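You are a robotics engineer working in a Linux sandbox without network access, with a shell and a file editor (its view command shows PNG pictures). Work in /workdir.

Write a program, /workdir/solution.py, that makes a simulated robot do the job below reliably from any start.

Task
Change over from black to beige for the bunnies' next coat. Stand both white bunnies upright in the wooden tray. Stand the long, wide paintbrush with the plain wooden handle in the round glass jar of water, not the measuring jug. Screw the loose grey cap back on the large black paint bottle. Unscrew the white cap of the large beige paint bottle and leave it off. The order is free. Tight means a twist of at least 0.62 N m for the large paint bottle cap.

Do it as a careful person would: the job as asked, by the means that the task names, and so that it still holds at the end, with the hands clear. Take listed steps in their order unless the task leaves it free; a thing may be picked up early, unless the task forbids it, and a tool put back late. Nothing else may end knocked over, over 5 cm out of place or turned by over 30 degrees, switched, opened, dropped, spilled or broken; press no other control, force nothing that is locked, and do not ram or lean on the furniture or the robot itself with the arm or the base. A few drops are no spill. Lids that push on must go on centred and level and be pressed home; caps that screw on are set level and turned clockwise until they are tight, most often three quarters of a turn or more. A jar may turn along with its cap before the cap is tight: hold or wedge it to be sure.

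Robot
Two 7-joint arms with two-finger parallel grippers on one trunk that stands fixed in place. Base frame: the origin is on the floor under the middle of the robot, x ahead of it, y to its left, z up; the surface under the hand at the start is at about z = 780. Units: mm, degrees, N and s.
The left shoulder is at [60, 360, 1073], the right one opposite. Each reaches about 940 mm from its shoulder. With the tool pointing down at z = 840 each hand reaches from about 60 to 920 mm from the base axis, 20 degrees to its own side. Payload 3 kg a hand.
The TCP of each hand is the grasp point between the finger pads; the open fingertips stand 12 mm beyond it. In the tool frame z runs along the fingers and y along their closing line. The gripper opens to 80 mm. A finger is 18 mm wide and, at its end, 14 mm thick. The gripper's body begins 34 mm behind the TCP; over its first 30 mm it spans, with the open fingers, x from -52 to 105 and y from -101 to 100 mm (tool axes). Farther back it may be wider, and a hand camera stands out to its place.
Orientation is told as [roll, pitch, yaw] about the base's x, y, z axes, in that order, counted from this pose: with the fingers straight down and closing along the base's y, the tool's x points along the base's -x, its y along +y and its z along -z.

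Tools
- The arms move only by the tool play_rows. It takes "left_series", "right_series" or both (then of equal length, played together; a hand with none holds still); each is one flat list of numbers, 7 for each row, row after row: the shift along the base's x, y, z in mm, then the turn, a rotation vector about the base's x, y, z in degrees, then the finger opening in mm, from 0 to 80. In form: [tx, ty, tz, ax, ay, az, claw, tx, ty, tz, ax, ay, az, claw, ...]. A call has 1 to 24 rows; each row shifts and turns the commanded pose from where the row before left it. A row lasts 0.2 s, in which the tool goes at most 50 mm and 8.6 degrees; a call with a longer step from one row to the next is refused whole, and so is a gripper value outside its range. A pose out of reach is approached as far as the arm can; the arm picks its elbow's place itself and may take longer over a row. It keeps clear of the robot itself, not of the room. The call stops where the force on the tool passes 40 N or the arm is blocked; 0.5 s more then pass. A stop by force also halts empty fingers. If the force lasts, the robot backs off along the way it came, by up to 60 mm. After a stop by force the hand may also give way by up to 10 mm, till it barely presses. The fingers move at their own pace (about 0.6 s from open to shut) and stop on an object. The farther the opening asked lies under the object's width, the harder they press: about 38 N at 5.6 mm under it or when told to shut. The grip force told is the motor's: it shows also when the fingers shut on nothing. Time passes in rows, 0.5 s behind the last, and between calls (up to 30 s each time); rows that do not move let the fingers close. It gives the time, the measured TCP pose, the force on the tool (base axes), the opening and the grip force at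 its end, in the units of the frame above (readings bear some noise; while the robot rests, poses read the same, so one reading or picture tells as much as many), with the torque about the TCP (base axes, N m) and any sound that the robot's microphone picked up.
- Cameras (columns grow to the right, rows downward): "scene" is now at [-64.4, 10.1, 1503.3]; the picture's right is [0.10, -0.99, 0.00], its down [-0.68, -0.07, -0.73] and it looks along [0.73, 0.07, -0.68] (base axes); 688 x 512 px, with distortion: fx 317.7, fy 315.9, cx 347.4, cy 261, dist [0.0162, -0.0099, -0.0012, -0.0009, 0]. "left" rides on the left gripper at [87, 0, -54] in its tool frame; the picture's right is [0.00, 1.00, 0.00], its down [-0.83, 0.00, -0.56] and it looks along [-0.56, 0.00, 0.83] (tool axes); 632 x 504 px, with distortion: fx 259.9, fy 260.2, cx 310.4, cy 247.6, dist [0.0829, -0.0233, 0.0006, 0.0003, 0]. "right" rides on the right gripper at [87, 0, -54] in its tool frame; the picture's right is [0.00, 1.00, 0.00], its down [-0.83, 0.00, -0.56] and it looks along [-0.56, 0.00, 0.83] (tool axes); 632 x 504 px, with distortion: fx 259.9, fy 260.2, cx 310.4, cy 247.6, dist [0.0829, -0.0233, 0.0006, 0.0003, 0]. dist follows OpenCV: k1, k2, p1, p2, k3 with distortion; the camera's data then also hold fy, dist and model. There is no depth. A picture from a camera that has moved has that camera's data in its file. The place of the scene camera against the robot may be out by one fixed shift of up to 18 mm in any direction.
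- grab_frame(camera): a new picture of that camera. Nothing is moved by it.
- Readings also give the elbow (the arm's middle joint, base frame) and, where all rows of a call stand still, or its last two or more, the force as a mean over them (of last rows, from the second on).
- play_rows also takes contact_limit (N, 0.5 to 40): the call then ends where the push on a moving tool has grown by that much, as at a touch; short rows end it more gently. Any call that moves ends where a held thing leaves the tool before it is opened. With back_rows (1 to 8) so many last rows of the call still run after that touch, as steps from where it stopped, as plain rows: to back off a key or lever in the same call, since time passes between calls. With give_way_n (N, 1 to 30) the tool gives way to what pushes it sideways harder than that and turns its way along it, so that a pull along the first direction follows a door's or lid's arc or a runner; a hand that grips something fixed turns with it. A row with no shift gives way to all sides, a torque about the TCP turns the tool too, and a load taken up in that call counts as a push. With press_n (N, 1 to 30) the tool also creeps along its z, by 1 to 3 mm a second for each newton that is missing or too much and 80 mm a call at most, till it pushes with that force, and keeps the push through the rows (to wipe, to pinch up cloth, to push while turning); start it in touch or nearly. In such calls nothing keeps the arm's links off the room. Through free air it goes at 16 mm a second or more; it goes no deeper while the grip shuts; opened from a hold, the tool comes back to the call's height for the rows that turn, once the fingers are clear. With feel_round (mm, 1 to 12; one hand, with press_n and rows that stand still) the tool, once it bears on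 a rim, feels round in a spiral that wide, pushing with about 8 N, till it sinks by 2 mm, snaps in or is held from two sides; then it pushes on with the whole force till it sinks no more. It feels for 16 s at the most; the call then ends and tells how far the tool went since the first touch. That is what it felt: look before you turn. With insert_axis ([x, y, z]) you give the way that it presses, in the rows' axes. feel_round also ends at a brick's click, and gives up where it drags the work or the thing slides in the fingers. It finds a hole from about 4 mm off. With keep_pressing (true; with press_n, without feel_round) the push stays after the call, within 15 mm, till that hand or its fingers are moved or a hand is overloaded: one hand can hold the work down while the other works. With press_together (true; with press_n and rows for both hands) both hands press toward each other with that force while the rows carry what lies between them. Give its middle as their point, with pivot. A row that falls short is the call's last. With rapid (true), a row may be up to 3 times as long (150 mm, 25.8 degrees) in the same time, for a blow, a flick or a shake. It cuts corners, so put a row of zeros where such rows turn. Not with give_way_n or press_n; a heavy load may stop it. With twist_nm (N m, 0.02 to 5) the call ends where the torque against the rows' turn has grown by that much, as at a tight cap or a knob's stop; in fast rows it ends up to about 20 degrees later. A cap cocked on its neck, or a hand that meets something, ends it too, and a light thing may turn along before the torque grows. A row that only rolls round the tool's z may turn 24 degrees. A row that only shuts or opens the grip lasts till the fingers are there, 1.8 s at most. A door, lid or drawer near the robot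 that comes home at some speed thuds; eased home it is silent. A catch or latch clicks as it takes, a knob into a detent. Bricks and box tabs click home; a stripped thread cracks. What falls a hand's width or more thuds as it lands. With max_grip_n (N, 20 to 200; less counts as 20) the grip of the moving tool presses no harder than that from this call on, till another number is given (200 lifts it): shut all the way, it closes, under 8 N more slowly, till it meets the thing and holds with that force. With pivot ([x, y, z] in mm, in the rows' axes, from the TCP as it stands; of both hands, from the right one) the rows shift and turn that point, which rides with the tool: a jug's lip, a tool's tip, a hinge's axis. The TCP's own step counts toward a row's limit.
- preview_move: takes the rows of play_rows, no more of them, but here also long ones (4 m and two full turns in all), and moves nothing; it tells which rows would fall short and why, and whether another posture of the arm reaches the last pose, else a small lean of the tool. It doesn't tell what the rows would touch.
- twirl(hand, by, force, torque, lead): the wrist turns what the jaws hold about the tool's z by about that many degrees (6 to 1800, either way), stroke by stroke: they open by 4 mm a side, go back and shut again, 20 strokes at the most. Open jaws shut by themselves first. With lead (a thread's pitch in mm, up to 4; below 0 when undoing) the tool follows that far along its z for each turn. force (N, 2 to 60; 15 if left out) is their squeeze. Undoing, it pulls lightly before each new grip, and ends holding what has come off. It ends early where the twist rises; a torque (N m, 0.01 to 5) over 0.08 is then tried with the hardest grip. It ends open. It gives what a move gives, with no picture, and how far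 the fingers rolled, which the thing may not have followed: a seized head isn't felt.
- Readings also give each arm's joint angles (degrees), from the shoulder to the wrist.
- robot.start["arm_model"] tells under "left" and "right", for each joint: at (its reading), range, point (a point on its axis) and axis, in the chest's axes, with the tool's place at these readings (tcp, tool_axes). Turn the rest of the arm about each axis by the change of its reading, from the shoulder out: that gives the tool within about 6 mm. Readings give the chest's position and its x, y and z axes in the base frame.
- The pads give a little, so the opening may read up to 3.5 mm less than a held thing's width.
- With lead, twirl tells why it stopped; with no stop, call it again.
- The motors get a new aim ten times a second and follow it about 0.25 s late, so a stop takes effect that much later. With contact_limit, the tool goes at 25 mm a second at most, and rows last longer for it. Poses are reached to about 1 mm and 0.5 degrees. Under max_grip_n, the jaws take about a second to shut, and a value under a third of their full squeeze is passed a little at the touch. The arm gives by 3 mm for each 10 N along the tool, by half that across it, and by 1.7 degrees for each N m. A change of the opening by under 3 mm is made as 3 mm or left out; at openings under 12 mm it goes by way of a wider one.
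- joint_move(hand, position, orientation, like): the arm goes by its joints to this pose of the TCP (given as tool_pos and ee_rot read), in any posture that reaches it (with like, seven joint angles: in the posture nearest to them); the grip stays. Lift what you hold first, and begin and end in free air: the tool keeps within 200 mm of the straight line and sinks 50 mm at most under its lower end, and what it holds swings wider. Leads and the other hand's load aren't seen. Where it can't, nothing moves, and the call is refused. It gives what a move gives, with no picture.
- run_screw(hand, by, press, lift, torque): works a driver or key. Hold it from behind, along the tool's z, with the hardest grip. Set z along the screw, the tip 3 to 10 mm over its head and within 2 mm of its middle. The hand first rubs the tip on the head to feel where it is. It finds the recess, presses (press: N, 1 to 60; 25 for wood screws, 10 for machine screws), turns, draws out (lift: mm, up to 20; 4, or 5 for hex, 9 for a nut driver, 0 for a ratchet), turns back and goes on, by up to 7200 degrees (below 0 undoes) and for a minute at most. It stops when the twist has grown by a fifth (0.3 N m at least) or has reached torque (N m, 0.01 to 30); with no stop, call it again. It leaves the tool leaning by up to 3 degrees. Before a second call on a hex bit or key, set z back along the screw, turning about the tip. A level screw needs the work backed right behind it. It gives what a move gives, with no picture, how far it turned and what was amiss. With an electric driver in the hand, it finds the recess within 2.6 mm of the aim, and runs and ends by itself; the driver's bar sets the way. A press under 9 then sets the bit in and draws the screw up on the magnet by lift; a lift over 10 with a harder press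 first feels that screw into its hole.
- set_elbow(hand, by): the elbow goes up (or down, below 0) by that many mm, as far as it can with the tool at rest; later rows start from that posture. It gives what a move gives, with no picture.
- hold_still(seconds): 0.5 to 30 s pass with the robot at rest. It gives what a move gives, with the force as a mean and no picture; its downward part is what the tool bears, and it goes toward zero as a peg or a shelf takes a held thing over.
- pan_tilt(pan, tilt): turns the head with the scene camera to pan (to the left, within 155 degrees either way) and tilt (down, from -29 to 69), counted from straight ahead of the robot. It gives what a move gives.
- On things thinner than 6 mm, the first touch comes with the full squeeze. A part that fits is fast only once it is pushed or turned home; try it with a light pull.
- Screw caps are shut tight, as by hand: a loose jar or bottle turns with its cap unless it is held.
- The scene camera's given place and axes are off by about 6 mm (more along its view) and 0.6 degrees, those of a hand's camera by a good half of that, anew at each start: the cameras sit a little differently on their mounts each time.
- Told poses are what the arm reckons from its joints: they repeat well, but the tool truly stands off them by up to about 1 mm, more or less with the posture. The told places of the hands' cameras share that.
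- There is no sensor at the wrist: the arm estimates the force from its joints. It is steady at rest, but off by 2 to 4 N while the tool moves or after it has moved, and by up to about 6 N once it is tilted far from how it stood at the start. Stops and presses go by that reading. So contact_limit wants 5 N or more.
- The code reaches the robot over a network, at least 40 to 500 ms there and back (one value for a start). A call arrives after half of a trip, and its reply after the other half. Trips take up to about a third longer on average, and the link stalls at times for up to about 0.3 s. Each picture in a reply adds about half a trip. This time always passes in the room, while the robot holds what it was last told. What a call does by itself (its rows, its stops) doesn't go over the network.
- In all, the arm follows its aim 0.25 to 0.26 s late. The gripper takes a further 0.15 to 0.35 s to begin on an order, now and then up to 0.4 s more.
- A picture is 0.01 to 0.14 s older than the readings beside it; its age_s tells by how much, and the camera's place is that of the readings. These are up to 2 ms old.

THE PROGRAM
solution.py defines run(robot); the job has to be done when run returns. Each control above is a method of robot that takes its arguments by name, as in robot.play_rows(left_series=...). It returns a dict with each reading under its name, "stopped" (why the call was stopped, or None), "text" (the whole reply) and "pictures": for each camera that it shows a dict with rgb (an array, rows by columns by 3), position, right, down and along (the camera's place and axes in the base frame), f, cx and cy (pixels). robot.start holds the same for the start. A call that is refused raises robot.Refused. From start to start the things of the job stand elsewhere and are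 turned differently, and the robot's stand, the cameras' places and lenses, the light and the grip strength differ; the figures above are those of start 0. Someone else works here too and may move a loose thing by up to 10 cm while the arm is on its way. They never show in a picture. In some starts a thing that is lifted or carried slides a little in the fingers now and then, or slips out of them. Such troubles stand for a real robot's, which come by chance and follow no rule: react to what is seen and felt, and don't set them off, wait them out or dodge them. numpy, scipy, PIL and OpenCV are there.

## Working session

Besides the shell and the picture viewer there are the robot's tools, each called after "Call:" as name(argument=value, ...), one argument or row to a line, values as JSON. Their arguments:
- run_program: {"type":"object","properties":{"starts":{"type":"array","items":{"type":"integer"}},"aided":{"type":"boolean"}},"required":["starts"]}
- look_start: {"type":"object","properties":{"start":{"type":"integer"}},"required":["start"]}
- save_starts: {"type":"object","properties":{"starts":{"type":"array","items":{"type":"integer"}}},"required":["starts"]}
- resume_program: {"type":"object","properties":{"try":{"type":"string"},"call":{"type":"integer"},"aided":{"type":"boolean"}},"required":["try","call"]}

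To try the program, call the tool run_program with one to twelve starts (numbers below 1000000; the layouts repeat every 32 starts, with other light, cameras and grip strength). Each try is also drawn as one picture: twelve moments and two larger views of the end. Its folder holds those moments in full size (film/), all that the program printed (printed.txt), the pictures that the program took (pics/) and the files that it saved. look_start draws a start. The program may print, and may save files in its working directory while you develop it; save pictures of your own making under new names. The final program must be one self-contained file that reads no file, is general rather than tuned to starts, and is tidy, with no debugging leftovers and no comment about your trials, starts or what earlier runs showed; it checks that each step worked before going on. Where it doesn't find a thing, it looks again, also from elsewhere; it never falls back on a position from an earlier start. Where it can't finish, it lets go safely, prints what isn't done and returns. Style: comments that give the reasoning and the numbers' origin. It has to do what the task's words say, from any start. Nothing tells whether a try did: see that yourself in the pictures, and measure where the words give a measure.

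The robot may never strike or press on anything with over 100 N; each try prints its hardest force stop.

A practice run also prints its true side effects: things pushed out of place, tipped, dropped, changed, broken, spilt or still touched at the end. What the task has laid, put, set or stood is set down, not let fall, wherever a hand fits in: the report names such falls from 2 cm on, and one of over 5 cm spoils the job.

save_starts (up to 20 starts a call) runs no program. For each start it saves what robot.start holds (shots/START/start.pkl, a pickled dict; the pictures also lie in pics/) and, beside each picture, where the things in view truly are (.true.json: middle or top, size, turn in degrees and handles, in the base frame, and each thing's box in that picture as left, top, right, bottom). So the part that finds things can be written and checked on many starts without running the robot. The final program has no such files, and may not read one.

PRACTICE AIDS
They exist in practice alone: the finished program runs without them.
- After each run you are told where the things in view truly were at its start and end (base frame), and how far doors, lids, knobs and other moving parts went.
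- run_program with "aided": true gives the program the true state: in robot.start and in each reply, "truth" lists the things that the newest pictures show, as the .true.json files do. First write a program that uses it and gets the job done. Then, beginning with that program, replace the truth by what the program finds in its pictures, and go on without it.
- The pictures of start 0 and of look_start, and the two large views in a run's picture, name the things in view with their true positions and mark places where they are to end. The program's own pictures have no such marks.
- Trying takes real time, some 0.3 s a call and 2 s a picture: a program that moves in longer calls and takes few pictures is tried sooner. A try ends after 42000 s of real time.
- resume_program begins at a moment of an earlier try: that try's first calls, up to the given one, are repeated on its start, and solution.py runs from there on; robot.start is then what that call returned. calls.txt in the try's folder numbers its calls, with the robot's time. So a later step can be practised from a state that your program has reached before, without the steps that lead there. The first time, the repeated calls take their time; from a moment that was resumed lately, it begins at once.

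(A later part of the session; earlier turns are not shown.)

```bash
cd /workdir && sed -n 1250,1838p solution.py
```

```text
class Job:
    def __init__(self, robot):
        self.arms = [Arm(robot, "left"), Arm(robot, "right")]
        self.things = {}        # the latest sighting of each thing that is not in a hand
        self.leads = {}         # other places to look for it
        self.cap_fell = None    # the spot near which the white cap was lost, if it was
        self.bench, self.surveys = None, 0
        self.set_down = []      # where bunnies have been set in the tray
        self.holder = None      # the arm that holds a bottle
        self.screwed, self.tight = 0, False     # how far the grey cap has been turned

    # ------------------------------------------------------------- looking

    def floor(self, spots):
        """Height of what a thing would stand on at these spots."""
        heights = np.full(len(spots), TABLE)
        if "tray" in self.things:
            inside = np.abs(apply(np.linalg.inv(self.things["tray"].pose), np.c_[spots, heights]))
            heights += Tray.FLOOR * (inside[:, :2] < [140, 65]).all(1)
        return heights

    def find(self, name, views, around=None, reach=125, kinds=KINDS):
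        """Sightings of a thing in the views, best first."""
        found = []
        for shape in kinds.get(name, []):
            carried = isinstance(shape, (Bunny, Cap, Brush))
            floor = self.floor if carried else lambda spots: np.full(len(spots), TABLE)
            spots = self.bench.spots(shape.pitch, around, reach)
            found += search(shape, views, spots, floor, 8 if around is None or reach > 125 else 4)
        for view in views:
            view.maps.clear()       # they are large, and the next thing needs others
        taken = [thing for other, thing in self.things.items()
                 if other != name and ("bottle" in other or {name, other} == set(BUNNIES))]
        return sorted((one for one in found if all(one.gap(thing) > 30 for thing in taken)),
                      key=lambda one: -one.score)

    def survey(self):
        """Look over the whole bench, from somewhat different angles each time."""
        views, swing = [], (0, 20, -20)[self.surveys % 3]
        if self.bench:
            self.clear_hands()
        for arm in self.arms:
            arm.move(arm.parking)
            arm.straighten()
        for arm in self.arms:
            own = []
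            for x, y, z, yaw in OUTLOOKS:
                axes = turn(z=(yaw + swing) * arm.side) @ turn(y=10) @ DOWN
                arm.move(pose([x, y * arm.side, z], axes))
                own.append(arm.snap())
            arm.move(arm.parking)
            if not self.surveys:
                arm.mount = calibrate_mount(own)
                for view in own:
                    view.mount = arm.mount
            views += own
        self.bench, self.surveys = Bench(views), self.surveys + 1
        sought = [name for name in KINDS if name != "white cap" or self.cap_fell is not None]
        earlier = {name: [self.things.pop(name)] for name in sought if name in self.things}
        for name in sought:
            # White things are many, so a dropped white cap is sought only round where it fell.
            found = self.find(name, views, self.cap_fell if name == "white cap" else None, 350)
            lost = [arm.lost for arm in self.arms
                    if arm.lost and arm.lost.shape in KINDS[name] + PROPPED.get(name, [])]
            self.leads[name] = earlier.get(name, []) + lost + found
            if found and (found[0].sure or name in BUNNIES):
                self.things[name] = found[0]
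        self.bench.note_clutter(self.things.values())

    def close_views(self, thing, arm):
        """Three pictures of a thing from just above it, from different sides.

        After a mishap it may have rolled up to a bottle, so what those hide is left out.
        """
        line = (thing.spot - arm.shoulder) * [1, 1, 0]
        over = arm.shoulder + unit(line) * np.clip(np.linalg.norm(line), 340, 760)     # in easy reach
        height, views = max(970, thing.top + 70), []
        screens = [other.spot + np.vstack([ring(26, 60), ring(26, 150)])
                   for name, other in self.things.items()
                   if self.surveys > 1 and "bottle" in name and thing.top < other.top - 60]
        for yaw in azimuth(line) + np.array([-55, 0, 55]):
            tool = upright_tool(over - 20 * heading(yaw), height, yaw)
            self.travel(arm, self.lowest_clear(arm, tool, tool, height)[0])
            views.append(arm.snap(screens))
        return views

    def make_out(self, name, views, around):
        """Sure sightings in close views. After a mishap, a propped one may fit clearly better."""
        found = [one for one in self.find(name, views, around) if one.sure]
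        for propped in self.find(name, views, around, kinds=PROPPED if self.surveys > 1 else {}):
            rivals = [one for one in found if one.gap(propped) < 40]
            if propped.sure and propped.edges > max([0.4] + [one.edges for one in rivals]) + 0.1:
                found = [one for one in found if one not in rivals] + [propped]
        return sorted(found, key=lambda one: -one.score)

    def inspect(self, name, arm=None):
        """Look at a thing from close by; if it is not there, follow the other leads."""
        leads, tried = ([self.things[name]] if name in self.things else []) + self.leads[name], []
        while leads and len(tried) < 4:
            lead = leads.pop(0)
            if any(lead.gap(other) < 30 for other in tried):
                continue
            tried.append(lead)
            free = [one for one in self.arms if one is not self.holder]
            looker = arm or min(free, key=lambda one: np.linalg.norm(one.shoulder - lead.spot))
            found = self.make_out(name, self.close_views(lead, looker), lead.spot)
            near = [one for one in found if one.gap(lead) < 40 and one.score > found[0].score - 0.3]
            if near:
                if self.bench.clutter[cell_of(near[0].balls)].any():    # the survey mistook it
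                    self.bench.note_clutter(near[:1])
                self.things[name] = near[0]
                return near[0]
            leads = found[:1] + leads
        self.things.pop(name, None)
        raise Trouble(f"the {name} was not found")

    def still_there(self, name, arm):
        """Whether a picture from where the hand is now shows the thing where it was."""
        views, before = [arm.snap()], self.things[name]
        now, shape = polish(before, views), before.shape
        rivals = [one for one in self.find(name, views, before.spot)
                  if one.gap(before) > shape.play and one.edges > now.edges and one.score > now.score]
        return now.gap(before) < shape.play and now.edges > shape.least[1] and not rivals

    # -------------------------------------------------------------- moving

    def room(self, *without):
        """The room that the things, but for the named ones, and the holding arm leave."""
        others = [thing for name, thing in self.things.items() if name not in without]
        others += [self.holder] if self.holder else []
        return Room(np.maximum(height_map(others), self.bench.clutter))

    def lowest_clear(self, arm, start, goal, lowest):
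        """Both poses raised to the lowest level at which the way between them is clear.

        A load is carried low, so that it falls little if it slips. An empty hand
        passes above the bottles, wherever someone may have put them. The map knows
        no room under the holder's forearm, so next to that no level may seem clear;
        the hand then rises only as far as that gains room.
        """
        room, points, tried = self.room(), arm.points, []
        bottom = TABLE + CLUTTER_HEIGHT + 10 if arm.load else ABOVE_BOTTLES
        for level in range(int(lowest), 1120, 12):
            ends = [raised(end, max(0, level - end[2, 3])) for end in (start, goal)]
            path, lack = arm.path(*ends, 15), np.inf
            if (path[:, 2, :3] @ points.T + path[:, 2, 3:]).min() > bottom:
                forearm = arm.undersides(arm.postures(path)[0])
                lack = np.maximum(0, 18 - np.r_[room.gaps(path, points), room.gaps_at(forearm)]).sum()
            tried.append((lack, ends))
            if not lack:
                break
        return min(tried, key=lambda one: one[0])[1]

    def travel(self, arm, goal):
        """Up, across and straight down to a pose, the other arm being out of the way."""
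        for other in self.arms:
            if other not in (arm, self.holder) and apart(other.pose, other.parking) > 20:
                self.travel_alone(other, other.parking)
        self.travel_alone(arm, goal)

    def travel_alone(self, arm, goal):
        start, end = self.lowest_clear(arm, arm.pose, goal, 830)
        step = 25 if arm.load else 40
        if start[2, 3] > arm.pose[2, 3] + 1:
            arm.move(start, step)
        arm.move(end, step)
        arm.straighten()
        if end[2, 3] > goal[2, 3] + 1:
            arm.move(goal, step, contact_limit=10)

    def approach(self, name, plan):
        """Go to the pose that plan() gives, and plan anew if the thing has been moved meanwhile."""
        misled = False      # whether the single picture has proved wrong against three
        for _ in range(4):
            arm, tool, choice = plan()
            self.travel(arm, tool)
            if misled or self.still_there(name, arm):
                return arm, choice
            before = self.things[name]
            misled = self.inspect(name, arm).gap(before) < before.shape.play
        raise Trouble(f"the {name} is not where it seemed to be")

    def pick(self, name, grasps, places, arms):
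        """Pick a thing up so that it can be put at one of the places; returns the arm.

        Where that is too cramped or too far, or the thing has fallen over, it is
        set down on bare bench instead, and None is returned.
        """
        def plan():
            thing, room = self.things[name], self.room(name)
            ranked = choices(arms, thing, grasps(thing), room)
            best = direct = best_transfer(ranked, [] if thing.rest else places(), room)
            if direct.merit < -40:
                aside = best_transfer(ranked, spare_places(thing, self.bench, room, arms), room)
                best = direct if direct.merit > aside.merit - 15 else aside
            if best.arm is None:
                self.drag_free(thing, arms, room)
                raise Trouble(f"there was no room to grasp the {name}")
            best.arm.grip(best.grasp.opening)
            return best.arm, best.tool @ BACK, (best.grasp, best.tool, best is direct)

        arm, (grasp, tool, direct) = self.approach(name, plan)
        arm.move(tool, 5, contact_limit=8)
        width = arm.grip(0)
        if abs(width - grasp.width) > 2 + 0.25 * grasp.width:
            raise Trouble(f"the {name} is not in the fingers as it should be")
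        thing = self.things.pop(name)
        arm.load = Load(thing.shape, tool @ np.linalg.inv(grasp.pose), arm.pose, width, grasp.opening)
        arm.move(raised(arm.pose, 25), 6)
        if name in BUNNIES and not thing.rest:
            self.shed_paper(arm)
        if direct:
            return arm
        self.put_aside(arm, name, thing)
        self.inspect(name)
        return None

    def drag_free(self, thing, arms, room):
        """Draw a thing out of a corner under the tips of the shut fingers, if they get at it."""
        around = np.vstack([ring(radius, 0, 24) for radius in range(30, 71, 8)])
        shift = pose(35 * unit(room.gaps_at((thing.spot + around + 9 * UP)[:, None]) @ around))
        tools = np.array([upright_tool(thing.spot, thing.top + 16, yaw) @ pose(axes=turn(y=lean))
                          for lean, yaw in product((0, -25, 25), range(0, 360, 30))])
        table = np.min([[merits(arm, end, room, Grasp(None, 0, 0, 0)) for arm in arms]
                        for end in (tools, shift @ tools)], 0)
        if table.max() > -np.inf:
            row, column = np.unravel_index(table.argmax(), table.shape)
            arm, tool = arms[row], tools[column]
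            arm.grip(0)
            self.travel(arm, tool @ BACK)
            arm.move(tool, 5, contact_limit=8)
            arm.feel(raised(tool, -18), 1, contact_limit=5)
            arm.feel(shift @ arm.pose, 2, press_n=6)
            arm.feel(arm.pose @ BACK, 12)

    def shed_paper(self, arm):
        """Twist a bunny both ways just above the bench, as far as there is room.

        A corner of the sheet that it stood on may be caught in its base. The sheet
        follows a lift or a pull, but not a twist of 30 degrees or more.
        """
        room, start = self.room(), arm.pose
        middle = apply(start @ arm.load.pose, 25 * UP)
        for sense in (-1, 1):
            for angle in (45, 30, 15):
                goal = pose(middle, turn(z=sense * angle)) @ pose(-middle) @ start
                path = arm.path(arm.pose, goal, 6)
                if room.gaps(path, arm.points).all() and merits(arm, path, room).min() > -np.inf:
                    arm.move(goal, 6)
                    break

    def fetch(self, name, grasps, places, arms):
        """Pick a thing up, after righting or moving it if need be; returns the arm."""
        for _ in range(4):
            arm = self.pick(name, grasps, places, arms)
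            if arm:
                return arm
        raise Trouble(f"no good hold on the {name} was found")

    def upright_cap(self, name):
        """Look at a loose cap, and turn it back onto its rim if it has fallen otherwise."""
        self.inspect(name)
        for _ in range(5):
            if not self.things[name].rest:
                return self.things[name]
            self.pick(name, cap_grasps, list, self.arms)
        raise Trouble(f"the {name} could not be turned upright")

    def place_for(self, arm, places):
        """The tool pose that puts the load at the best of the places.

        The hold is never quite the planned one, so 2 mm of height are granted if need be.
        """
        grasp = Grasp(np.linalg.inv(arm.load.pose), arm.load.opening, arm.load.width, 0)
        for slack in (0, 2):
            merit, tool = best_place(arm, [(raised(place, slack), cost) for place, cost in places],
                                     grasp, self.room())
            if merit > -np.inf:
                return raised(tool, -slack)
        raise Trouble("there is no room to set the load down")

    def lower(self, arm, tool, early):
        """Lower the load until it touches, which may be at most so many mm above the pose."""
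        touched = arm.feel(raised(tool, -12), 1.6, contact_limit=6)
        if not touched or arm.pose[2, 3] > tool[2, 3] + early:
            raise Trouble("the load did not touch down where it should")

    def let_go(self, arm, name):
        """Open, note where the thing has been left, and draw back along the fingers."""
        load = arm.load
        left = arm.pose @ load.pose
        rest = int(np.argmax([way[2, :3] @ left[2, :3] for way in load.shape.rests]))
        footing = left @ np.linalg.inv(load.shape.rests[rest])
        spot = [*footing[:2, 3], self.floor(footing[None, :2, 3])[0]]
        self.things[name] = Sighting(load.shape, spot, azimuth(footing[:, 0]), rest)
        arm.grip(load.opening)
        arm.move(arm.pose @ BACK, 12)

    def put_aside(self, arm, name, thing):
        """Set the load down on bare bench near where the thing was."""
        tool = self.place_for(arm, spare_places(thing, self.bench, self.room(), self.arms))
        self.travel(arm, raised(tool, 32))
        self.lower(arm, tool, 30)
        self.let_go(arm, name)

    def retire(self, arm):
        """Put back what an arm holds, open its fingers and park it."""
        if arm.load:
            origin = arm.load.origin
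            if apart(arm.pose, origin) > 5:
                self.travel_alone(arm, raised(origin, 32))
            arm.feel(raised(origin, -10), 1.6, contact_limit=6)
        if arm.pose[2, 3] < 965:
            arm.grip(min(OPEN, arm.read("opening") + 30))
            arm.feel(arm.pose @ BACK, 12)
        self.holder = None if arm is self.holder else self.holder
        try:
            self.travel_alone(arm, arm.parking)
        except Trouble:     # a joint is at its limit; high up there is room to swing the arm round
            arm.feel(raised(arm.pose, 1100 - arm.pose[2, 3]), 20)
            arm.swing(raised(arm.parking, 40), arm.postures(arm.parking[None])[0][0])
        arm.grip(OPEN)

    def clear_hands(self):
        """The holder leaves last: the other hand is above it."""
        for arm in sorted(self.arms, key=lambda one: one is self.holder):
            self.retire(arm)

    # --------------------------------------------------------------- steps
    # Each looks first, does nothing if it is done already, and returns whether it was.

    def in_tray(self, name):
        """Whether a bunny stands in the tray, and was set there rather than fell there."""
        bunny = self.things[name]
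        inside = np.abs(apply(np.linalg.inv(self.things["tray"].pose), bunny.spot))
        return (not bunny.rest and (inside[:2] < [120, 45]).all()
                and any(bunny.gap(left) < 30 for left in self.set_down))

    def stand_bunnies(self):
        for name in ("tray", *BUNNIES):
            self.inspect(name)

        def hardship(name):
            """The freer or nearer one goes first and is then out of the other's way."""
            bunny = self.things[name]
            merit = choices(self.arms, bunny, bunny_grasps(bunny), self.room(name))[0].merit
            return bunny.gap(self.things["tray"]) / 30 + 20 * (bunny.rest > 0) - merit

        todo = [name for name in BUNNIES if not self.in_tray(name)]
        for name in sorted(todo, key=hardship):
            twin = BUNNIES[name == BUNNIES[0]]

            def places():
                return tray_places(self.things["tray"], [self.things[twin]])

            def plan():
                tool = self.place_for(arm, places())
                return arm, raised(tool, 50), tool

            arm = self.fetch(name, bunny_grasps, places, self.arms)
            _, tool = self.approach("tray", plan)
            arm.move(raised(tool, 26), 5, contact_limit=8)
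            self.lower(arm, tool, 12)       # the rim is 16 mm above the floor
            self.let_go(arm, name)
            self.set_down.append(self.things[name])
            self.retire(arm)
        return not todo

    def take_hold(self, name, cap=None):
        """Hold a bottle from the side; returns the other arm and the holder's azimuth."""
        def plan():
            holder, turner, way = best_hold(self.arms, self.things[name], cap, self.room(name))
            return holder, holding_pose(self.things[name], way) @ BACK, (turner, way)

        holder, (turner, way) = self.approach(name, plan)
        holder.move(holding_pose(self.things[name], way), 5, contact_limit=8)
        if abs(holder.grip(0) - 48) > 5:
            raise Trouble(f"the {name} is not in the fingers as it should be")
        self.holder, views = holder, []
        for end in (-STROKE / 2, STROKE / 2):       # the fingers may have shifted it a little
            self.travel(turner, upright_tool(self.things[name].spot, 1000, way + end))
            views.append(turner.snap())
        self.things[name] = polish(self.things[name], views)
        return turner, way

    def seat_cap(self, arm, bottle, way):
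        """Set the held cap on the start of the thread, which is 130 mm up.

        With only 1.5 mm of play it may land 13 mm higher on the lip and has to be
        felt in. The first press is light, for a jolt can slop paint out of the bottle.
        """
        held = np.linalg.inv(arm.load.pose)
        tool = pose(bottle.spot + 130 * UP, turn(z=way - azimuth(held[:3, 1]) + 90)) @ held
        for press in (5, 10):
            self.travel(arm, raised(tool, 32))
            self.lower(arm, tool, 22)
            if arm.pose[2, 3] > tool[2, 3] + 5:
                arm.play([[0] * 6] * 5, press_n=press, feel_round=5)
            if arm.pose[2, 3] < tool[2, 3] + 8:
                return
        raise Trouble("the grey cap did not go onto the neck")

    def regrip(self, arm, bottle, way, sense):
        """Take a cap on its bottle anew for a stroke in that sense; returns the idle torque.

        The torque reading includes the joint's friction, so it is taken after a short
        run in the sense of the stroke. The fingers stay within 40 degrees of square
        to the holding hand; at about 50 they would meet it.
        """
        arm.grip(64)
        arm.move(upright_tool(bottle.spot, CAP_GRIP, way - sense * (STROKE / 2 + 3)))
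        arm.twist(6 * sense, 2)
        idle = arm.read("torque")[2]
        if abs(arm.grip(0) - 51) > 4:
            raise Trouble("the cap is not in the fingers as it should be")
        return idle

    def screw_tight(self, arm, bottle, way):
        """Turn the cap until it resists, then from a fresh grip in small steps until it is tight."""
        idles, resists = [], False
        for _ in range(16):
            idles.append(self.regrip(arm, bottle, way, -1))
            if not resists:
                # Sinking by 2 mm presses the cap onto its thread with some 6 N.
                turned, resists = arm.twist(-STROKE, 24, sink=2, twist_nm=0.6)
                self.screwed -= turned
                continue
            # The hands give by 4 degrees for each N m, and at some angles the bottle
            # slips in its holder for up to 15 degrees.
            for step in range(16):
                self.screwed -= arm.twist(-1.5, 1, sink=0 if step else 4)[0]
                if arm.read("torque")[2] - np.median(idles) > TIGHT:
                    if self.screwed > 250:      # the thread takes nearly a full turn
                        return
                    self.unscrew(arm, bottle, way, self.screwed + STROKE)   # cocked: let it drop level
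                    self.screwed = 0
                    break
            resists = False
        raise Trouble("the grey cap did not get tight")

    def unscrew(self, arm, bottle, way, degrees):
        """Turn a cap back by at least so much, slowly in the stroke that loosens it."""
        for stroke in range(int(np.ceil(degrees / STROKE))):
            self.regrip(arm, bottle, way, 1)
            arm.twist(STROKE, 9 if stroke else 24)
            if arm.readings[f"{self.holder.name}_opening"] < 43:
                raise Trouble("the bottle has worked out of the hand that held it")

    def cap_at_hand(self):
        """The loose grey cap; if the holding arm would cover it, it is first moved across."""
        bottle, cap = self.things["black bottle"], self.upright_cap("grey cap")
        _, turner, _ = best_hold(self.arms, bottle, cap, self.room("black bottle"))
        if turner.side * (cap.spot[1] - bottle.spot[1]) > -20:
            return cap
        across = Sighting(cap.shape, bottle.spot + [-150, 150 * turner.side, 0])
        places = spare_places(across, self.bench, self.room("grey cap"), self.arms)
        self.put_aside(self.fetch("grey cap", cap_grasps, lambda: places, self.arms), "grey cap", across)
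        return self.inspect("grey cap")

    def close_black(self):
        bottle = self.inspect("black bottle")
        capped = bottle.shape is BLACK_CAPPED
        if capped and self.tight:
            return True
        turner, way = self.take_hold("black bottle", None if capped else self.cap_at_hand())
        bottle = self.things["black bottle"]
        if capped:
            turner.move(upright_tool(bottle.spot, CAP_GRIP, way + STROKE / 2), 5, contact_limit=8)
        else:
            self.screwed, self.tight = 0, False
            above = [(pose(bottle.spot + 220 * UP, turn(z=yaw)), 0) for yaw in range(0, 360, 30)]
            self.fetch("grey cap", cap_grasps, lambda: above, [turner])
            self.seat_cap(turner, bottle, way)
        self.things["black bottle"] = Sighting(BLACK_CAPPED, bottle.spot)
        self.screw_tight(turner, bottle, way)
        self.tight = True
        self.clear_hands()
        return False

    def open_beige(self):
        if self.inspect("beige bottle").shape is BEIGE_OPEN:
            if self.cap_fell is not None:
                self.upright_cap("white cap")
            self.cap_fell = None
            return True
        turner, way = self.take_hold("beige bottle")
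        bottle = self.things["beige bottle"]
        turner.move(upright_tool(bottle.spot, CAP_GRIP, way - STROKE / 2), 5, contact_limit=8)
        # The thread is a turn and a quarter long; from then on a light pull tells if it is off.
        # A cap that has been off may lie cocked on the neck and would jam, so it is pulled first.
        for degrees in (500, 140, 140, 280) if self.cap_fell is None else (0, 140, 360, 280):
            if degrees:
                self.unscrew(turner, bottle, way, degrees)
            else:
                self.regrip(turner, bottle, way, 1)
            on = turner.pose
            if not turner.feel(raised(on, 14), 2, contact_limit=10):
                break
        else:
            raise Trouble("the white cap did not come off")
        cap = Sighting(WHITE_CAPS[0], bottle.spot + (turner.pose[2, 3] - on[2, 3] + 130) * UP)
        turner.load = Load(cap.shape, cap.pose, turner.pose, 51, 72)
        turner.load.origin = raised(on, 2)
        self.things["beige bottle"] = Sighting(BEIGE_OPEN, bottle.spot)
        try:
            turner.move(upright_tool(bottle.spot, CAP_GRIP + 45, way), 6)
            self.put_aside(turner, "white cap", cap)
        except Trouble:
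            if turner.load:     # the bench is a safer place for it than the neck
                with suppress(Trouble):
                    self.put_aside(turner, "white cap", cap)
            self.cap_fell = np.r_[turner.pose[:2, 3], TABLE]
            self.things["white cap"] = Sighting(cap.shape, self.cap_fell)
            raise
        self.clear_hands()
        return False

    def brush_stands(self):
        """Whether the brush is seen to stand in the jar."""
        wet = self.things["wet brush"]
        arm = min(self.arms, key=lambda one: np.linalg.norm(one.shoulder - wet.spot))
        views = self.close_views(wet, arm)
        jars = [jar for jar in self.find("jar", views, wet.spot) if jar.sure]
        guess = Sighting(WET_BRUSH, jars[0].spot if jars else wet.spot)
        guess = best_near(guess, views, 6, 3, Brush.yaws, WET_BRUSH.sought)
        self.things["wet brush"] = polish(guess, views)
        return self.things["wet brush"].sure

    def stand_brush(self):
        if "wet brush" in self.things and self.brush_stands():
            return True
        self.things.pop("wet brush", None)
        self.inspect("jar")
        self.inspect("brush")
        arm = self.fetch("brush", brush_grasps, lambda: jar_places(self.things["jar"]), self.arms)

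        def plan():
            """The hand hides the jar once the brush is steep, so it looks first with the brush level."""
            tool = self.place_for(arm, jar_places(self.things["jar"]))
            level = turn(z=azimuth((tool @ arm.load.pose)[:3, 0])) @ arm.load.pose[:3, :3].T
            return arm, pose(self.things["jar"].spot + 195 * UP, level), tool

        _, tool = self.approach("jar", plan)
        along = (tool @ arm.load.pose)[:3, 0]
        # The tip goes in down the jar's middle and then along the brush to the wall.
        middle = pose(-26 * along / np.linalg.norm(along[:2])) @ tool
        try:
            self.travel(arm, raised(middle, 65))
            arm.move(middle, 5, contact_limit=6)
            arm.feel(tool, 2, contact_limit=6)
            if np.linalg.norm((arm.pose - tool)[:3, 3]) > 20:
                raise Trouble("the brush did not go into the jar")
            arm.grip(arm.load.opening)
        finally:
            if not arm.load:        # let go or lost, it may stand in the jar now
                jar = self.things["jar"]
                self.things["wet brush"] = Sighting(WET_BRUSH, jar.spot, azimuth(along), rest=1)
        arm.move(arm.pose @ BACK, 12)
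        self.retire(arm)
        return False


def run(robot):
    job = Job(robot)
    # Low things first; the brush comes last because it then stands in the arms' way.
    steps = {"standing the bunnies in the tray": job.stand_bunnies,
             "screwing the grey cap onto the black bottle": job.close_black,
             "taking the white cap off the beige bottle": job.open_beige,
             "standing the brush in the jar": job.stand_brush}
    queue, tries, lost = list(steps), dict.fromkeys(steps, 0), True
    while queue:
        title = queue[0]
        try:
            if lost:
                job.survey()
            lost = False
            if steps[title]():      # a step is left only once a fresh look shows it done
                queue.pop(0)
                continue
        except (Trouble, robot.Refused) as trouble:
            print(f"While {title}: {trouble}.")
            lost = True
        tries[title] += 1
        # This work may have upset earlier work, so that is looked at once more in the end.
        queue = [step for step in dict.fromkeys([*queue, *steps]) if tries[step] < TRIES]
    with suppress(Trouble, robot.Refused):
        job.clear_hands()
    undone = [step for step in steps if tries[step] == TRIES]
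    print("Not done: " + "; ".join(undone) + "." if undone else "All done.")
```

```bash
cd /workdir && sed -n 735,1250p solution.py
```

```text
             ring(31, -90),                                     # flange and wrist
             *(ring(45, z, 20) for z in range(-107, -260, -25)),
             block((-52, -30), (-15, 15), (-44, -80)),          # box on the back
             block((30, 97), (-12, 12), (-46, -80)),            # camera and its bracket
             block((108, 108), (-12, 12), (-63, -80))]
    for z, thickness in ((12, 14), (0, 15), (-12, 19), (-24, 24)):
        finger = block((-9, 9), (min(opening, shut) / 2, opening / 2 + thickness), (z, z))
        parts += [finger, finger * [1, -1, 1]]
    return np.vstack(parts)


class Chain:
    """An arm's kinematics, for many postures at once."""

    def __init__(self, model, chest):
        self.at, (self.low, self.high) = np.array(model["at"]), np.transpose(model["range"])
        self.low[2], self.high[2] = -60, 60     # keeps the elbow up and away from the other arm
        self.low[3] = 30                        # with its offset elbow the arm is longest at 27
        self.points, self.axes = np.add(model["point"], chest), unit(model["axis"])
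        self.tcp, self.tool_axes = np.add(model["tcp"], chest), np.transpose(model["tool_axes"])

    def forward(self, angles):
        """The TCP, the tool's axes, and each joint's place and axis."""
        turned, shift, points, axes = np.eye(3)[None], np.zeros((len(angles), 3)), [], []
        for point, axis, change in zip(self.points, self.axes, (angles - self.at).T):
            points.append(turned @ point + shift)
            turned = turned @ Rotation.from_rotvec(np.outer(change, axis), degrees=True).as_matrix()
            axes.append(turned @ axis)
            shift = points[-1] - turned @ point
        return turned @ self.tcp + shift, turned @ self.tool_axes, np.stack(points, 1), np.stack(axes, 1)

    def links(self, angles):
        """Points along the middle of the forearm and the wrist, for each posture."""
        tcp, _, joints, _ = self.forward(angles)
        return np.concatenate([np.linspace(joints[:, 3], joints[:, 5], 8, axis=1),
                               np.linspace(joints[:, 6], (joints[:, 6] + tcp) / 2, 2, axis=1)], 1)

    def solve(self, tools, angles):
        """Postures for the tool poses, and the degrees left to the nearest joint limit."""
        middle, half = (self.high + self.low) / 2, (self.high - self.low) / 2
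        for left in range(30, 0, -1):
            tcp, tool_axes, points, axes = self.forward(angles)
            twist = Rotation.from_matrix(tools[:, :3, :3] @ tool_axes.transpose(0, 2, 1))
            error = np.c_[(tools[:, :3, 3] - tcp) / 300, twist.as_rotvec()]     # 300 mm to a radian
            effects = np.concatenate([np.cross(axes, tcp[:, None] - points) / 300, axes], 2)
            jacobian = effects.transpose(0, 2, 1)
            # The spare joint is used to ease away from the limits, but not in the last steps.
            ease = -0.3 * ((angles - middle) / half)[..., None] ** 5 * (left > 6)
            step = (effects @ np.linalg.solve(jacobian @ effects + 1e-3 * np.eye(6),
                                              error[..., None] - jacobian @ ease) + ease)[..., 0]
            step /= np.maximum(1, np.abs(step).max(1, keepdims=True) / 0.4)
            angles = np.clip(angles + np.degrees(step), self.low, self.high)
        reached = np.linalg.norm(error, axis=1) < 0.01
        return angles, (half - np.abs(angles - middle)).min(1) * reached


class Load:
    """A thing in the fingers: its pose in the tool frame, and the tool pose it was taken at."""

    def __init__(self, shape, place, tool, width, opening):
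        self.shape, self.origin, self.width, self.opening = shape, tool, width, opening
        self.pose = np.linalg.inv(tool) @ place

    @property
    def hulls(self):
        """A cloud of points round each of its balls, in the tool frame."""
        ways = unit(grid(*[[-1, 0, 1]] * 3))
        return [apply(self.pose, ball[:3] + ball[3] * ways) for ball in self.shape.balls]


class Arm:
    """One arm. Every move is reckoned from the measured pose, so errors do not add up."""

    def __init__(self, robot, name):
        self.robot, self.name, self.readings = robot, name, robot.start
        self.side = 1 if name == "left" else -1
        self.chain = Chain(robot.start["arm_model"][name], robot.start["chest position"])
        self.shoulder = self.chain.points[0]
        self.parking = upright_tool([400, 500 * self.side], 1060, 0)
        self.mount, self.claw, self.load = MOUNT, OPEN, None
        self.failed = []        # tool poses that it did not get to
        self.lost = None        # a sighting under the place where it last lost a load

    def read(self, key):
        return np.array(self.readings[f"{self.name}_{key}"], float)

    @property
    def pose(self):
        axes = Rotation.from_euler("xyz", self.read("ee_rot"), degrees=True).as_matrix()
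        return pose(self.read("tool_pos"), axes @ DOWN)

    @property
    def points(self):
        """The hand and its load, in the tool frame."""
        return np.vstack([hand_points(self.read("opening")), *(self.load.hulls if self.load else [])])

    @property
    def balls(self):
        """The hand and the forearm as an obstacle to the other arm."""
        hand, links = apply(self.pose, self.points), self.chain.links(self.read("joint angles")[None])[0]
        return [(*point, 8) for point in hand] + [(*point, 60) for point in links[:-1]]

    def undersides(self, angles):
        """Points under the forearm for each posture. At the wrist it juts 130 mm inwards."""
        _, _, joints, axes = self.chain.forward(angles)
        wrist, inwards, back = joints[:, 5], -self.side * axes[:, 5], unit(joints[:, 3] - joints[:, 5])
        middles = np.stack([wrist + a * inwards + b * back
                            for a, b in ((0, 0), (45, 0), (85, 0), (70, 70), (30, 150), (0, 230))], 1)
        half_ball = np.vstack([ring(54, -15), ring(40, -40, 10), ring(15, -54, 4)])
        return (middles[:, :, None] + half_ball).reshape(len(angles), -1, 3)

    def coordinates(self, tool):
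        """Place, lean and yaw of a pose; the yaw is unwrapped to what the last joint allows."""
        lean = lean_of(-tool[:3, 2])
        yaw = azimuth(turn(*lean).T @ -tool[:3, 0])
        middle = azimuth(tool[:3, 3] - self.shoulder) - 45 * self.side      # of its travel
        return np.r_[tool[:3, 3], lean, middle + (yaw - middle + 180) % 360 - 180]

    def postures(self, tools):
        """Postures with the elbow up and their joint travel left, which is nought if out of reach."""
        seeds = []
        for tool in tools:
            way = azimuth(tool[:3, 3] - self.shoulder)
            seeds.append([-self.side * way, 20, 0, 110, 0, 80,
                          self.side * (self.coordinates(tool)[6] - way)])
        angles, margins = self.chain.solve(tools, np.array(seeds))
        # The last joint turns 164 degrees either way from -45; more would take a swung elbow.
        return angles, np.clip(164 - np.abs(np.array(seeds)[:, 6] + 45), 0, margins)

    def path(self, start, goal, step):
        """Poses from start to goal, at most step mm and 7 degrees apart (a row allows 8.6)."""
        a, b = self.coordinates(start), self.coordinates(goal)
        count = max(1, np.linalg.norm((b - a)[:3]) / step, np.linalg.norm((b - a)[3:]) / 7)
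        return np.array([pose(at[:3], turn(*at[3:6]) @ turn(z=at[6]) @ DOWN)
                         for at in np.linspace(a, b, int(np.ceil(count)) + 1)])

    def play(self, rows, **limits):
        """Play rows of shift and turn; returns why they were stopped, or None."""
        for first in range(0, len(rows), 24):
            series = [float(value) for row in rows[first:first + 24] for value in (*row, self.claw)]
            self.readings = self.robot.play_rows(**{f"{self.name}_series": series}, **limits)
            if self.readings["stopped"]:
                break
        opening = self.read("opening")
        if self.load and opening < 3:
            self.lost = Sighting(self.load.shape, [*(self.pose @ self.load.pose)[:2, 3], TABLE])
            self.load = None
            raise Trouble(f"the load slipped out of the {self.name} hand")
        if self.load and opening < self.load.width - 5:
            self.load.width = opening
            raise Trouble(f"the load slid half out of the {self.name} hand")
        return self.readings["stopped"]

    def feel(self, goal, step, **limits):
        """Move towards a pose; returns why the move was stopped, or None."""
        path = self.path(self.pose, goal, step)
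        rows = [[*(b - a)[:3, 3], *turn_between(a, b)] for a, b in zip(path, path[1:])]
        return self.play(rows + [[0] * 6] * 2, **limits)       # two still rows to settle

    def move(self, goal, step=40, **limits):
        """Move to a pose through what ought to be free air."""
        stopped = self.feel(goal, step, **limits)
        if not stopped and np.linalg.norm((self.pose - goal)[:3, 3]) > 1.5:
            stopped = self.feel(goal, step, **limits)       # rows carry over an earlier push
        off = np.linalg.norm((self.pose - goal)[:3, 3]), np.linalg.norm(turn_between(self.pose, goal))
        if stopped or off[0] > 6 or off[1] > 4:
            self.failed.append(goal)
            raise Trouble(f"the {self.name} hand did not get to its goal: {stopped or 'it fell short'}")

    def grip(self, opening):
        """Open or shut the fingers; returns the opening that they get to."""
        self.claw, self.load = opening, None
        self.play([[0] * 6] * 4)
        return float(self.read("opening"))

    def twist(self, degrees, count, sink=0, **limits):
        """Sink, turn about the vertical, and return how far it went and why it was stopped."""
        before, rows = self.pose, np.zeros((count, 6))
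        rows[0, 2], rows[:, 5] = -sink, degrees / count
        stopped = self.play(rows, **limits)
        return turn_between(before, self.pose)[2], stopped

    def swing(self, goal, like):
        """Go to a pose by the joints, in the posture nearest to the given one."""
        angles = Rotation.from_matrix(goal[:3, :3] @ DOWN).as_euler("xyz", degrees=True)
        self.readings = self.robot.joint_move(hand=self.name, position=goal[:3, 3].tolist(),
                                              orientation=angles.tolist(), like=like.tolist())
        if self.readings["stopped"]:
            raise Trouble(f"the {self.name} arm did not swing round: {self.readings['stopped']}")

    def straighten(self):
        """Bring the spare joint back, for under rows it drifts from move to move.

        In stages of 22 degrees the tool strays by no more than 5 mm meanwhile. On a
        longer way the arm may skip stages and let the tool sink by 50 mm, so the hand
        first goes that much higher than it takes to pass above the bottles.
        """
        def drift():
            best, margin = self.postures(self.pose[None])
            return (best[0] - self.read("joint angles")) * (margin[0] > 0)

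        start = self.pose
        lift = ABOVE_BOTTLES + 50 - apply(start, self.points)[:, 2].min()
        detour = lift > 0 and np.abs(drift()).max() > 44
        if detour:
            self.move(raised(start, lift), 25)
        tool, now, off = self.pose, self.read("joint angles"), drift()
        if np.abs(off).max() > 15:
            with suppress(self.robot.Refused):      # the arm then goes on as it is
                for share in np.linspace(0, 1, int(np.ceil(np.abs(off).max() / 22)) + 1)[1:]:
                    self.swing(tool, now + share * off)
        if detour:
            self.move(start, 25)

    def snap(self, screens=()):
        """A View that leaves out the load and the screens, which are clouds of points."""
        picture = self.robot.grab_frame(camera=self.name)["pictures"][self.name]
        load = [apply(self.pose, hull) for hull in self.load.hulls] if self.load else []
        return View(picture, self.pose, float(self.read("opening")), self.mount, [*load, *screens])


# ------------------------------------------------------------------- planning

HOVER = 55          # a hand comes in and leaves along its fingers for this far
STROKE = 72         # degrees of one turn of the wrist: 24 slow rows
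CAP_GRIP = 924      # TCP height for turning a cap, which spans 907 to 931 when it is on
BACK = pose([0, 0, -HOVER])
FACINGS = (DOWN, turn(z=180) @ DOWN)    # the camera on one side of a grasp or on the other

# A tool pose in a thing's own frame. The fingers come in at the opening and should then
# shut to about the width. The cost is in the points that merits() gives.
Grasp = namedtuple("Grasp", "pose opening width cost")
# A way to pick a thing up; tool is the grasp's pose in the base frame.
Choice = namedtuple("Choice", "merit arm grasp tool")


def pinch(shape, tool):
    """The Grasp that comes of shutting the pads there, centred on what they meet.

    Its cost is the larger angle at which the squeeze bears on the two surfaces.
    """
    points, normals = apply(np.linalg.inv(tool), shape.skin[0]), shape.skin[1] @ tool[:3, :3]
    x, y, z = points.T
    between = (np.abs(x) < 9) & (np.abs(z - 2) < 7)
    if not between.any() or z.min() < -31:      # nothing there, or the palm would touch
        return Grasp(tool, OPEN, 0, 90)
    low, high = y[between].min(), y[between].max()
    ends = between & (y < low + 1), between & (y > high - 1)        # the pads give a little
    line = unit(points[ends[1]].mean(0) - points[ends[0]].mean(0))
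    slant = np.degrees(np.arccos(min(1, *(abs(unit(normals[end].mean(0)) @ line) for end in ends))))
    return Grasp(tool @ pose([0, (low + high) / 2, 0]), OPEN, 3 * round((high - low) / 3), slant)


def upright_grasps():
    """Across a bunny's head, with the palm just over the ears, or else from nose to tail."""
    for facing, lean in product(FACINGS, range(-30, 31, 15)):
        for twist, roll in product((-24, -12, 0, 12, 24), (-15, 0, 15)):
            tool = pose([-12, 0, 29], turn(z=twist) @ turn(y=lean) @ turn(x=roll) @ facing)
            yield Grasp(tool, OPEN, 26, abs(twist) / 6 + abs(lean) / 6 + abs(roll) / 3)
        # The tail is 14 mm lower than the nose; level fingers would wedge it against the bench.
        tool = pose([2, 0, 27], turn(y=14) @ turn(z=90) @ turn(y=lean) @ facing)
        yield Grasp(tool, OPEN, 56, 18 + abs(lean) / 6)


def righting_grasps(bunny):
    """Round a lying bunny's body, level with paws and tail, along the axis that it has to turn about."""
    rest = bunny.shape.rests[bunny.rest]
    axis = np.abs(rest[2, :2]).argmin()
    middle, yaw = apply(rest, [2, 0, 15]), azimuth(rest[:, axis]) + 90
    middle[2] = max(middle[2], 18, bunny.top - bunny.spot[2] - 31)      # fingertips, palm
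    for facing, lean in product(FACINGS, range(-60, 61, 5)):
        tool = pose(middle, turn(z=yaw) @ turn(y=lean) @ facing)
        yield Grasp(np.linalg.inv(rest) @ tool, OPEN, (50, 34)[axis], 0)


def freeing_grasps(bunny):
    """Any firm pinch that may get a lying bunny out of a corner, if need be above the tray's rim."""
    unrest = np.linalg.inv(bunny.shape.rests[bunny.rest])
    for yaw, lean, height in product(range(0, 180, 15), range(-40, 41, 20), (19, 25, 32)):
        tools = [unrest @ pose(axes=turn(z=yaw)) @ pose([aside, 0, height], turn(y=lean) @ DOWN)
                 for aside in range(-18, 19, 6)]
        for tool, _, width, slant in sorted((pinch(bunny.shape, tool) for tool in tools),
                                            key=lambda grasp: grasp.cost)[:2]:
            if slant < 22 and width > 24:       # the ears and feet are too frail a hold
                yield from (Grasp(tool @ pose(axes=turn(z=spin)), OPEN, width, slant / 2 + height / 2)
                            for spin in (0, 180))


def bunny_grasps(bunny):
    """Where room is short, the fingers open less."""
    grasps = [*righting_grasps(bunny), *freeing_grasps(bunny)] if bunny.rest else upright_grasps()
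    return [Grasp(tool, min(OPEN, width + slack), width, cost + extra)
            for tool, _, width, cost in grasps for slack, extra in ((30, 0), (16, 10))]


def cap_grasps(cap):
    """Across the wall, the fingertips 4 mm above the bench or past the middle of a tipped cap.

    The cap may sit a little off the middle of the 18 mm wide pads. To tip a fallen
    one by a quarter turn, the hand leans by half of that towards its top.
    """
    rest = cap.shape.rests[cap.rest]
    unrest, height = np.linalg.inv(rest), max(16, apply(rest, 12 * UP)[2] + 1)
    grasps, most = [], 60 if cap.rest else 30
    for facing, lean, aside in product(FACINGS, range(-most, most + 1, 6), (-4, 0, 4)):
        tool = pose([aside, 0, height + abs(lean) / 15], turn(y=lean) @ facing)
        cost = abs(aside - 4) / 4 + abs(lean - 48) / 12 if cap.rest else abs(aside) + abs(lean) / 2
        grasps.append(Grasp(unrest @ tool, 72, 51, cost))
    return grasps


def brush_grasps(_):
    """On the handle, best 165 mm from the tip and so well out of the jar, the camera to its end."""
    return [Grasp(pose([Brush.TIP - reach, 0, 13.5 + abs(lean) / 10], turn(y=lean) @ DOWN),
                  opening=36, width=np.interp(reach, [110, 190, 245], [10, 7.5, 4.7]),
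                  cost=abs(reach - 165) / 6 + abs(lean) / 3)
            for reach, lean in product(range(65, 246, 10), range(-30, 31, 15))]


def holding_pose(bottle, way):
    """A hand round a bottle's waist, coming from that azimuth with its camera underneath.

    At this height and 20 degrees of dip the camera clears the bench and the palm
    clears the other hand's fingers by about 10 mm each. The TCP stays 5 mm short
    of the axis to keep the palm off the bottle.
    """
    axes = turn(z=way + 180) @ turn(y=-70) @ DOWN
    return pose(bottle.spot + 5 * heading(way) + 93 * UP, axes)


def tray_places(tray, others):
    """Upright poses on the tray's floor, best off its middle so that two bunnies fit."""
    places = []
    for along, across in product((-90, -60, -30, 30, 60, 90), (-16, 0, 16)):
        spot = apply(tray.pose, [along, across, Tray.FLOOR])
        if all(np.linalg.norm((spot - other.spot)[:2]) > 75 for other in others):
            cost = abs(abs(along) - 60) / 10 + abs(across) / 4
            places += [(pose(spot, turn(z=yaw)), cost) for yaw in range(0, 360, 30)]
    return places


def jar_places(jar):
    """Poses of the brush in the jar, its tip at the foot of the wall.

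    It comes to rest on the far lip 34 degrees from the vertical; a little steeper
    keeps it off the lip until it is let go.
    """
    return [(pose(jar.spot, turn(z=way)) @ Brush.standing([26, 0, 8], slope), (66 - slope) / 2)
            for way, slope in product(range(0, 360, 10), (60, 66))]


def spare_places(thing, bench, room, arms):
    """Poses for a thing on bare bench, the nearer to where it is now the better.

    The front of the bench is preferred: farther back lies paper, which looks bare
    but is dragged along by opening fingers.
    """
    spots = np.insert(bench.spots(25), 2, TABLE, axis=1)
    bare = (bench.inset > 60) & (cv2.erode(bench.bare, disc(36)) > 0)
    roomy = room.gaps(np.array([pose(at) for at in spots]), ring(40, 2)) > 12
    spots = spots[bare[cell_of(spots)] & roomy]
    costs = np.linalg.norm(spots - thing.spot, axis=1) / 25 + 20 * (spots[:, 0] > bench.front + 215)
    chosen = []
    for i in np.argsort(costs):
        if len(chosen) < 24 and all(np.linalg.norm(spots[i] - spots[k]) > 45 for k in chosen):
            chosen.append(i)
    footings = [(pose(spots[i], turn(z=yaw)), costs[i]) for i in chosen for yaw in range(0, 360, 30)]
    if thing.rest and isinstance(thing.shape, Bunny):
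        return righting_places(thing, footings, room, arms)
    if thing.rest and isinstance(thing.shape, Cap):
        return tipping_places(thing, footings, room, arms)
    under = thing.shape.balls[:, :3] * [1, 1, 0] + 9 * UP
    gaps = room.gaps(np.array([place for place, _ in footings]), under)
    return [(place, cost) for (place, cost), gap in zip(footings, gaps)
            if gap > 12 and bench.inset[cell_of(apply(place, under))].min() > 20]


def halfway_places(footings, rest, onward, room, arms):
    """Poses for a thing still lying, the better the more room they leave for an onward grasp."""
    lying = np.array([footing for footing, _ in footings]) @ rest
    best = np.max([merits(arm, lying @ tool, room) for arm in arms for tool in onward], 0)
    return [(place, cost + 30 - max(merit, -60))
            for place, (_, cost), merit in zip(lying, footings, best)]


def righting_places(bunny, footings, room, arms):
    """Poses for a lying bunny on the footings.

    It has to turn by more than the hand can lean without touching the bench, so it
    is set down up to 25 degrees short of upright: it rocks onto its base from 34.
    Failing that it is laid where a hand can lean far over its ears to take it anew.
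    """
    hinge, rest = unit(np.cross(bunny.pose[2, :3], UP)), bunny.shape.rests[bunny.rest]
    places = [(footing @ pose(17 * np.sin(np.radians(tilt)) * UP, turn(*tilt * hinge)), cost + tilt / 2)
              for footing, cost in footings for tilt in (15, 20, 25)]
    leaning = [grasp.pose for grasp in righting_grasps(bunny)
               if abs(lean_of(-(rest @ grasp.pose)[:3, 2]) @ rest[:3, :3] @ hinge - 50) < 2.5]
    return places + halfway_places(footings, rest, leaning, room, arms)


def tipping_places(cap, footings, room, arms):
    """Poses for a fallen cap. From upside down it goes onto its side, from there onto its rim.

    Onto its rim it settles from a tilt; on its side it has to be set square.
    """
    side = Cap.tipped(90)
    leaning = [np.linalg.inv(side) @ pose(30 * UP, turn(y=48) @ facing) for facing in FACINGS]
    places = [(footing @ Cap.tipped(tilt), cost + tilt / 3)
              for footing, cost in footings for tilt in (0, 12, 24) if cap.rest != 2]
    return places + halfway_places(footings, side, leaning, room, arms)


def merits(arm, tools, room, grasp=None):
    """Points for each tool pose: for room round the hand and forearm, and for joint travel left.

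    A pose that touches something or is nearly out of reach gets minus infinity;
    one with all the room that counts gets nought.
    """
    hand = hand_points(grasp.opening, grasp.width) if grasp else hand_points(OPEN)
    gaps, merit = room.gaps(tools, np.vstack([hand, apply(BACK, hand)])), np.full(len(tools), -np.inf)
    free = np.flatnonzero(gaps)
    if len(free):
        aloft = tools[free] @ BACK
        aloft[:, 2, 3] = 1010       # where the hand passes above the bottles
        angles, margins = arm.postures(tools[free])
        margins = np.minimum(margins, arm.postures(aloft)[1] + 5)
        gaps = np.minimum(gaps[free], room.gaps_at(arm.undersides(angles)))
        points = 96 / Room.GAPS[-1] - 96 / np.maximum(gaps, 1) + np.minimum(margins - 25, 0) / 2
        merit[free] = np.where((margins > 8) & (gaps > 0), points, -np.inf)
    for failed in arm.failed:
        merit -= 15 * (np.linalg.norm((tools - failed)[:, :3] * [150, 150, 1, 1], axis=(1, 2)) < 70)
    return merit - np.maximum(0, -arm.side * tools[:, 1, 3]) / 15      # each arm to its own side


def best_place(arm, places, grasp, room):
    """The best of places (poses and costs) for a thing held so: its merit and the tool pose."""
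    tools = np.array([place for place, _ in places]) @ grasp.pose
    merit = merits(arm, tools, room, grasp) - [cost for _, cost in places]
    return merit.max(), tools[merit.argmax()]


def choices(arms, thing, grasps, room):
    """A Choice for each arm and grasp, best first."""
    spun, found = thing.pose @ np.array([pose(axes=turn(z=spin)) for spin in thing.shape.spins]), []
    for arm, stroke in product(arms, {(grasp.opening, grasp.width) for grasp in grasps}):
        alike = [grasp for grasp in grasps if (grasp.opening, grasp.width) == stroke]
        tools = np.array([spun @ grasp.pose for grasp in alike])
        table = merits(arm, np.vstack(tools), room, alike[0]).reshape(len(alike), -1)
        found += [Choice(row.max() - grasp.cost, arm, grasp, poses[row.argmax()])
                  for row, grasp, poses in zip(table, alike, tools)]
    return sorted(found, key=lambda choice: -choice.merit)


def best_transfer(ranked, places, room):
    """The one of the ranked choices that does best at both ends, with its merit for both."""
    best, good = Choice(-np.inf, None, None, None), 0
    cheapest = min((cost for _, cost in places), default=np.inf)
    for merit, arm, grasp, tool in ranked[:80]:
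        if merit - cheapest <= best.merit + 2 or good == 12:
            break
        placing = best_place(arm, places, grasp, room)[0]
        good += placing > -15
        if merit + placing > best.merit:
            best = Choice(merit + placing, arm, grasp, tool)
    return best


def best_hold(arms, bottle, cap, room):
    """The arm that holds a bottle, the arm that turns its cap, and the holder's azimuth.

    If the cap lies on the bench, the turner has to fetch it past the holder.
    """
    best, choice = -np.inf, None
    for holder, turner in (arms, arms[::-1]):
        ways = holder.side * np.arange(15, 181, 7.5)
        holding = np.array([holding_pose(bottle, way) for way in ways])
        turning = [np.array([upright_tool(bottle.spot, CAP_GRIP, way + end) for way in ways])
                   for end in (-STROKE / 2, STROKE / 2)]
        merit = np.min([merits(holder, holding, room)]
                       + [merits(turner, tools, room) for tools in turning], 0)
        merit -= np.abs(np.abs(ways) - 85) / 8      # straight from the side is the easiest way in
        links = holder.chain.links(holder.postures(holding)[0])
        if cap:
            turning.append(upright_tool(cap.spot, 800, azimuth(cap.spot - turner.shoulder))[None])
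            near = [np.linalg.norm((apply(tool, hand_points(OPEN)) - cap.spot)[:, :2], axis=1).min()
                    for tool in holding]
            merit -= np.maximum(0, np.subtract(150, near)) / 3
        for tools in turning:
            others = turner.chain.links(turner.postures(tools)[0])
            between = np.linalg.norm(links[:, :, None] - others[:, None], axis=3).min((1, 2))
            merit -= np.maximum(0, 170 - between) / 2       # links are some 120 mm thick
        if merit.max() > best:
            best, choice = merit.max(), (holder, turner, ways[merit.argmax()])
    if choice is None:
        raise Trouble("there is no room to hold the bottle")
    return choice


# -------------------------------------------------------------------- the job

KINDS = {"tray": [TRAY], "jar": [JAR], "brush": [BRUSH], "wheel": [WHEEL],
         "grey cap": GREY_CAPS, "white cap": WHITE_CAPS,
         "black bottle": [BLACK_OPEN, BLACK_CAPPED], "beige bottle": [BEIGE_CAPPED, BEIGE_OPEN],
         "first bunny": [BUNNY], "second bunny": [BUNNY]}
BUNNIES = ("first bunny", "second bunny")
# What a dropped thing may look like when it has come to lean on another.
PROPPED = {"brush": PROPPED_BRUSHES, "grey cap": PROPPED_GREY_CAPS, "white cap": PROPPED_WHITE_CAPS,
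           **dict.fromkeys(BUNNIES, [PROPPED_BUNNY])}
TIGHT = 0.9     # N m: the 0.62 asked for and twice the scatter of the torque reading
TRIES = 9       # how often a step is begun before it is given up
# Places and yaws from which the left hand surveys the bench; the right one mirrors them.
# The last looks across, to show the labels of bottles that the others see from straight above.
OUTLOOKS = [(400, 500, 1060, 15), (400, 170, 1060, 0), (640, 170, 1060, 0), (380, 70, 1130, -70)]


class Job:
```

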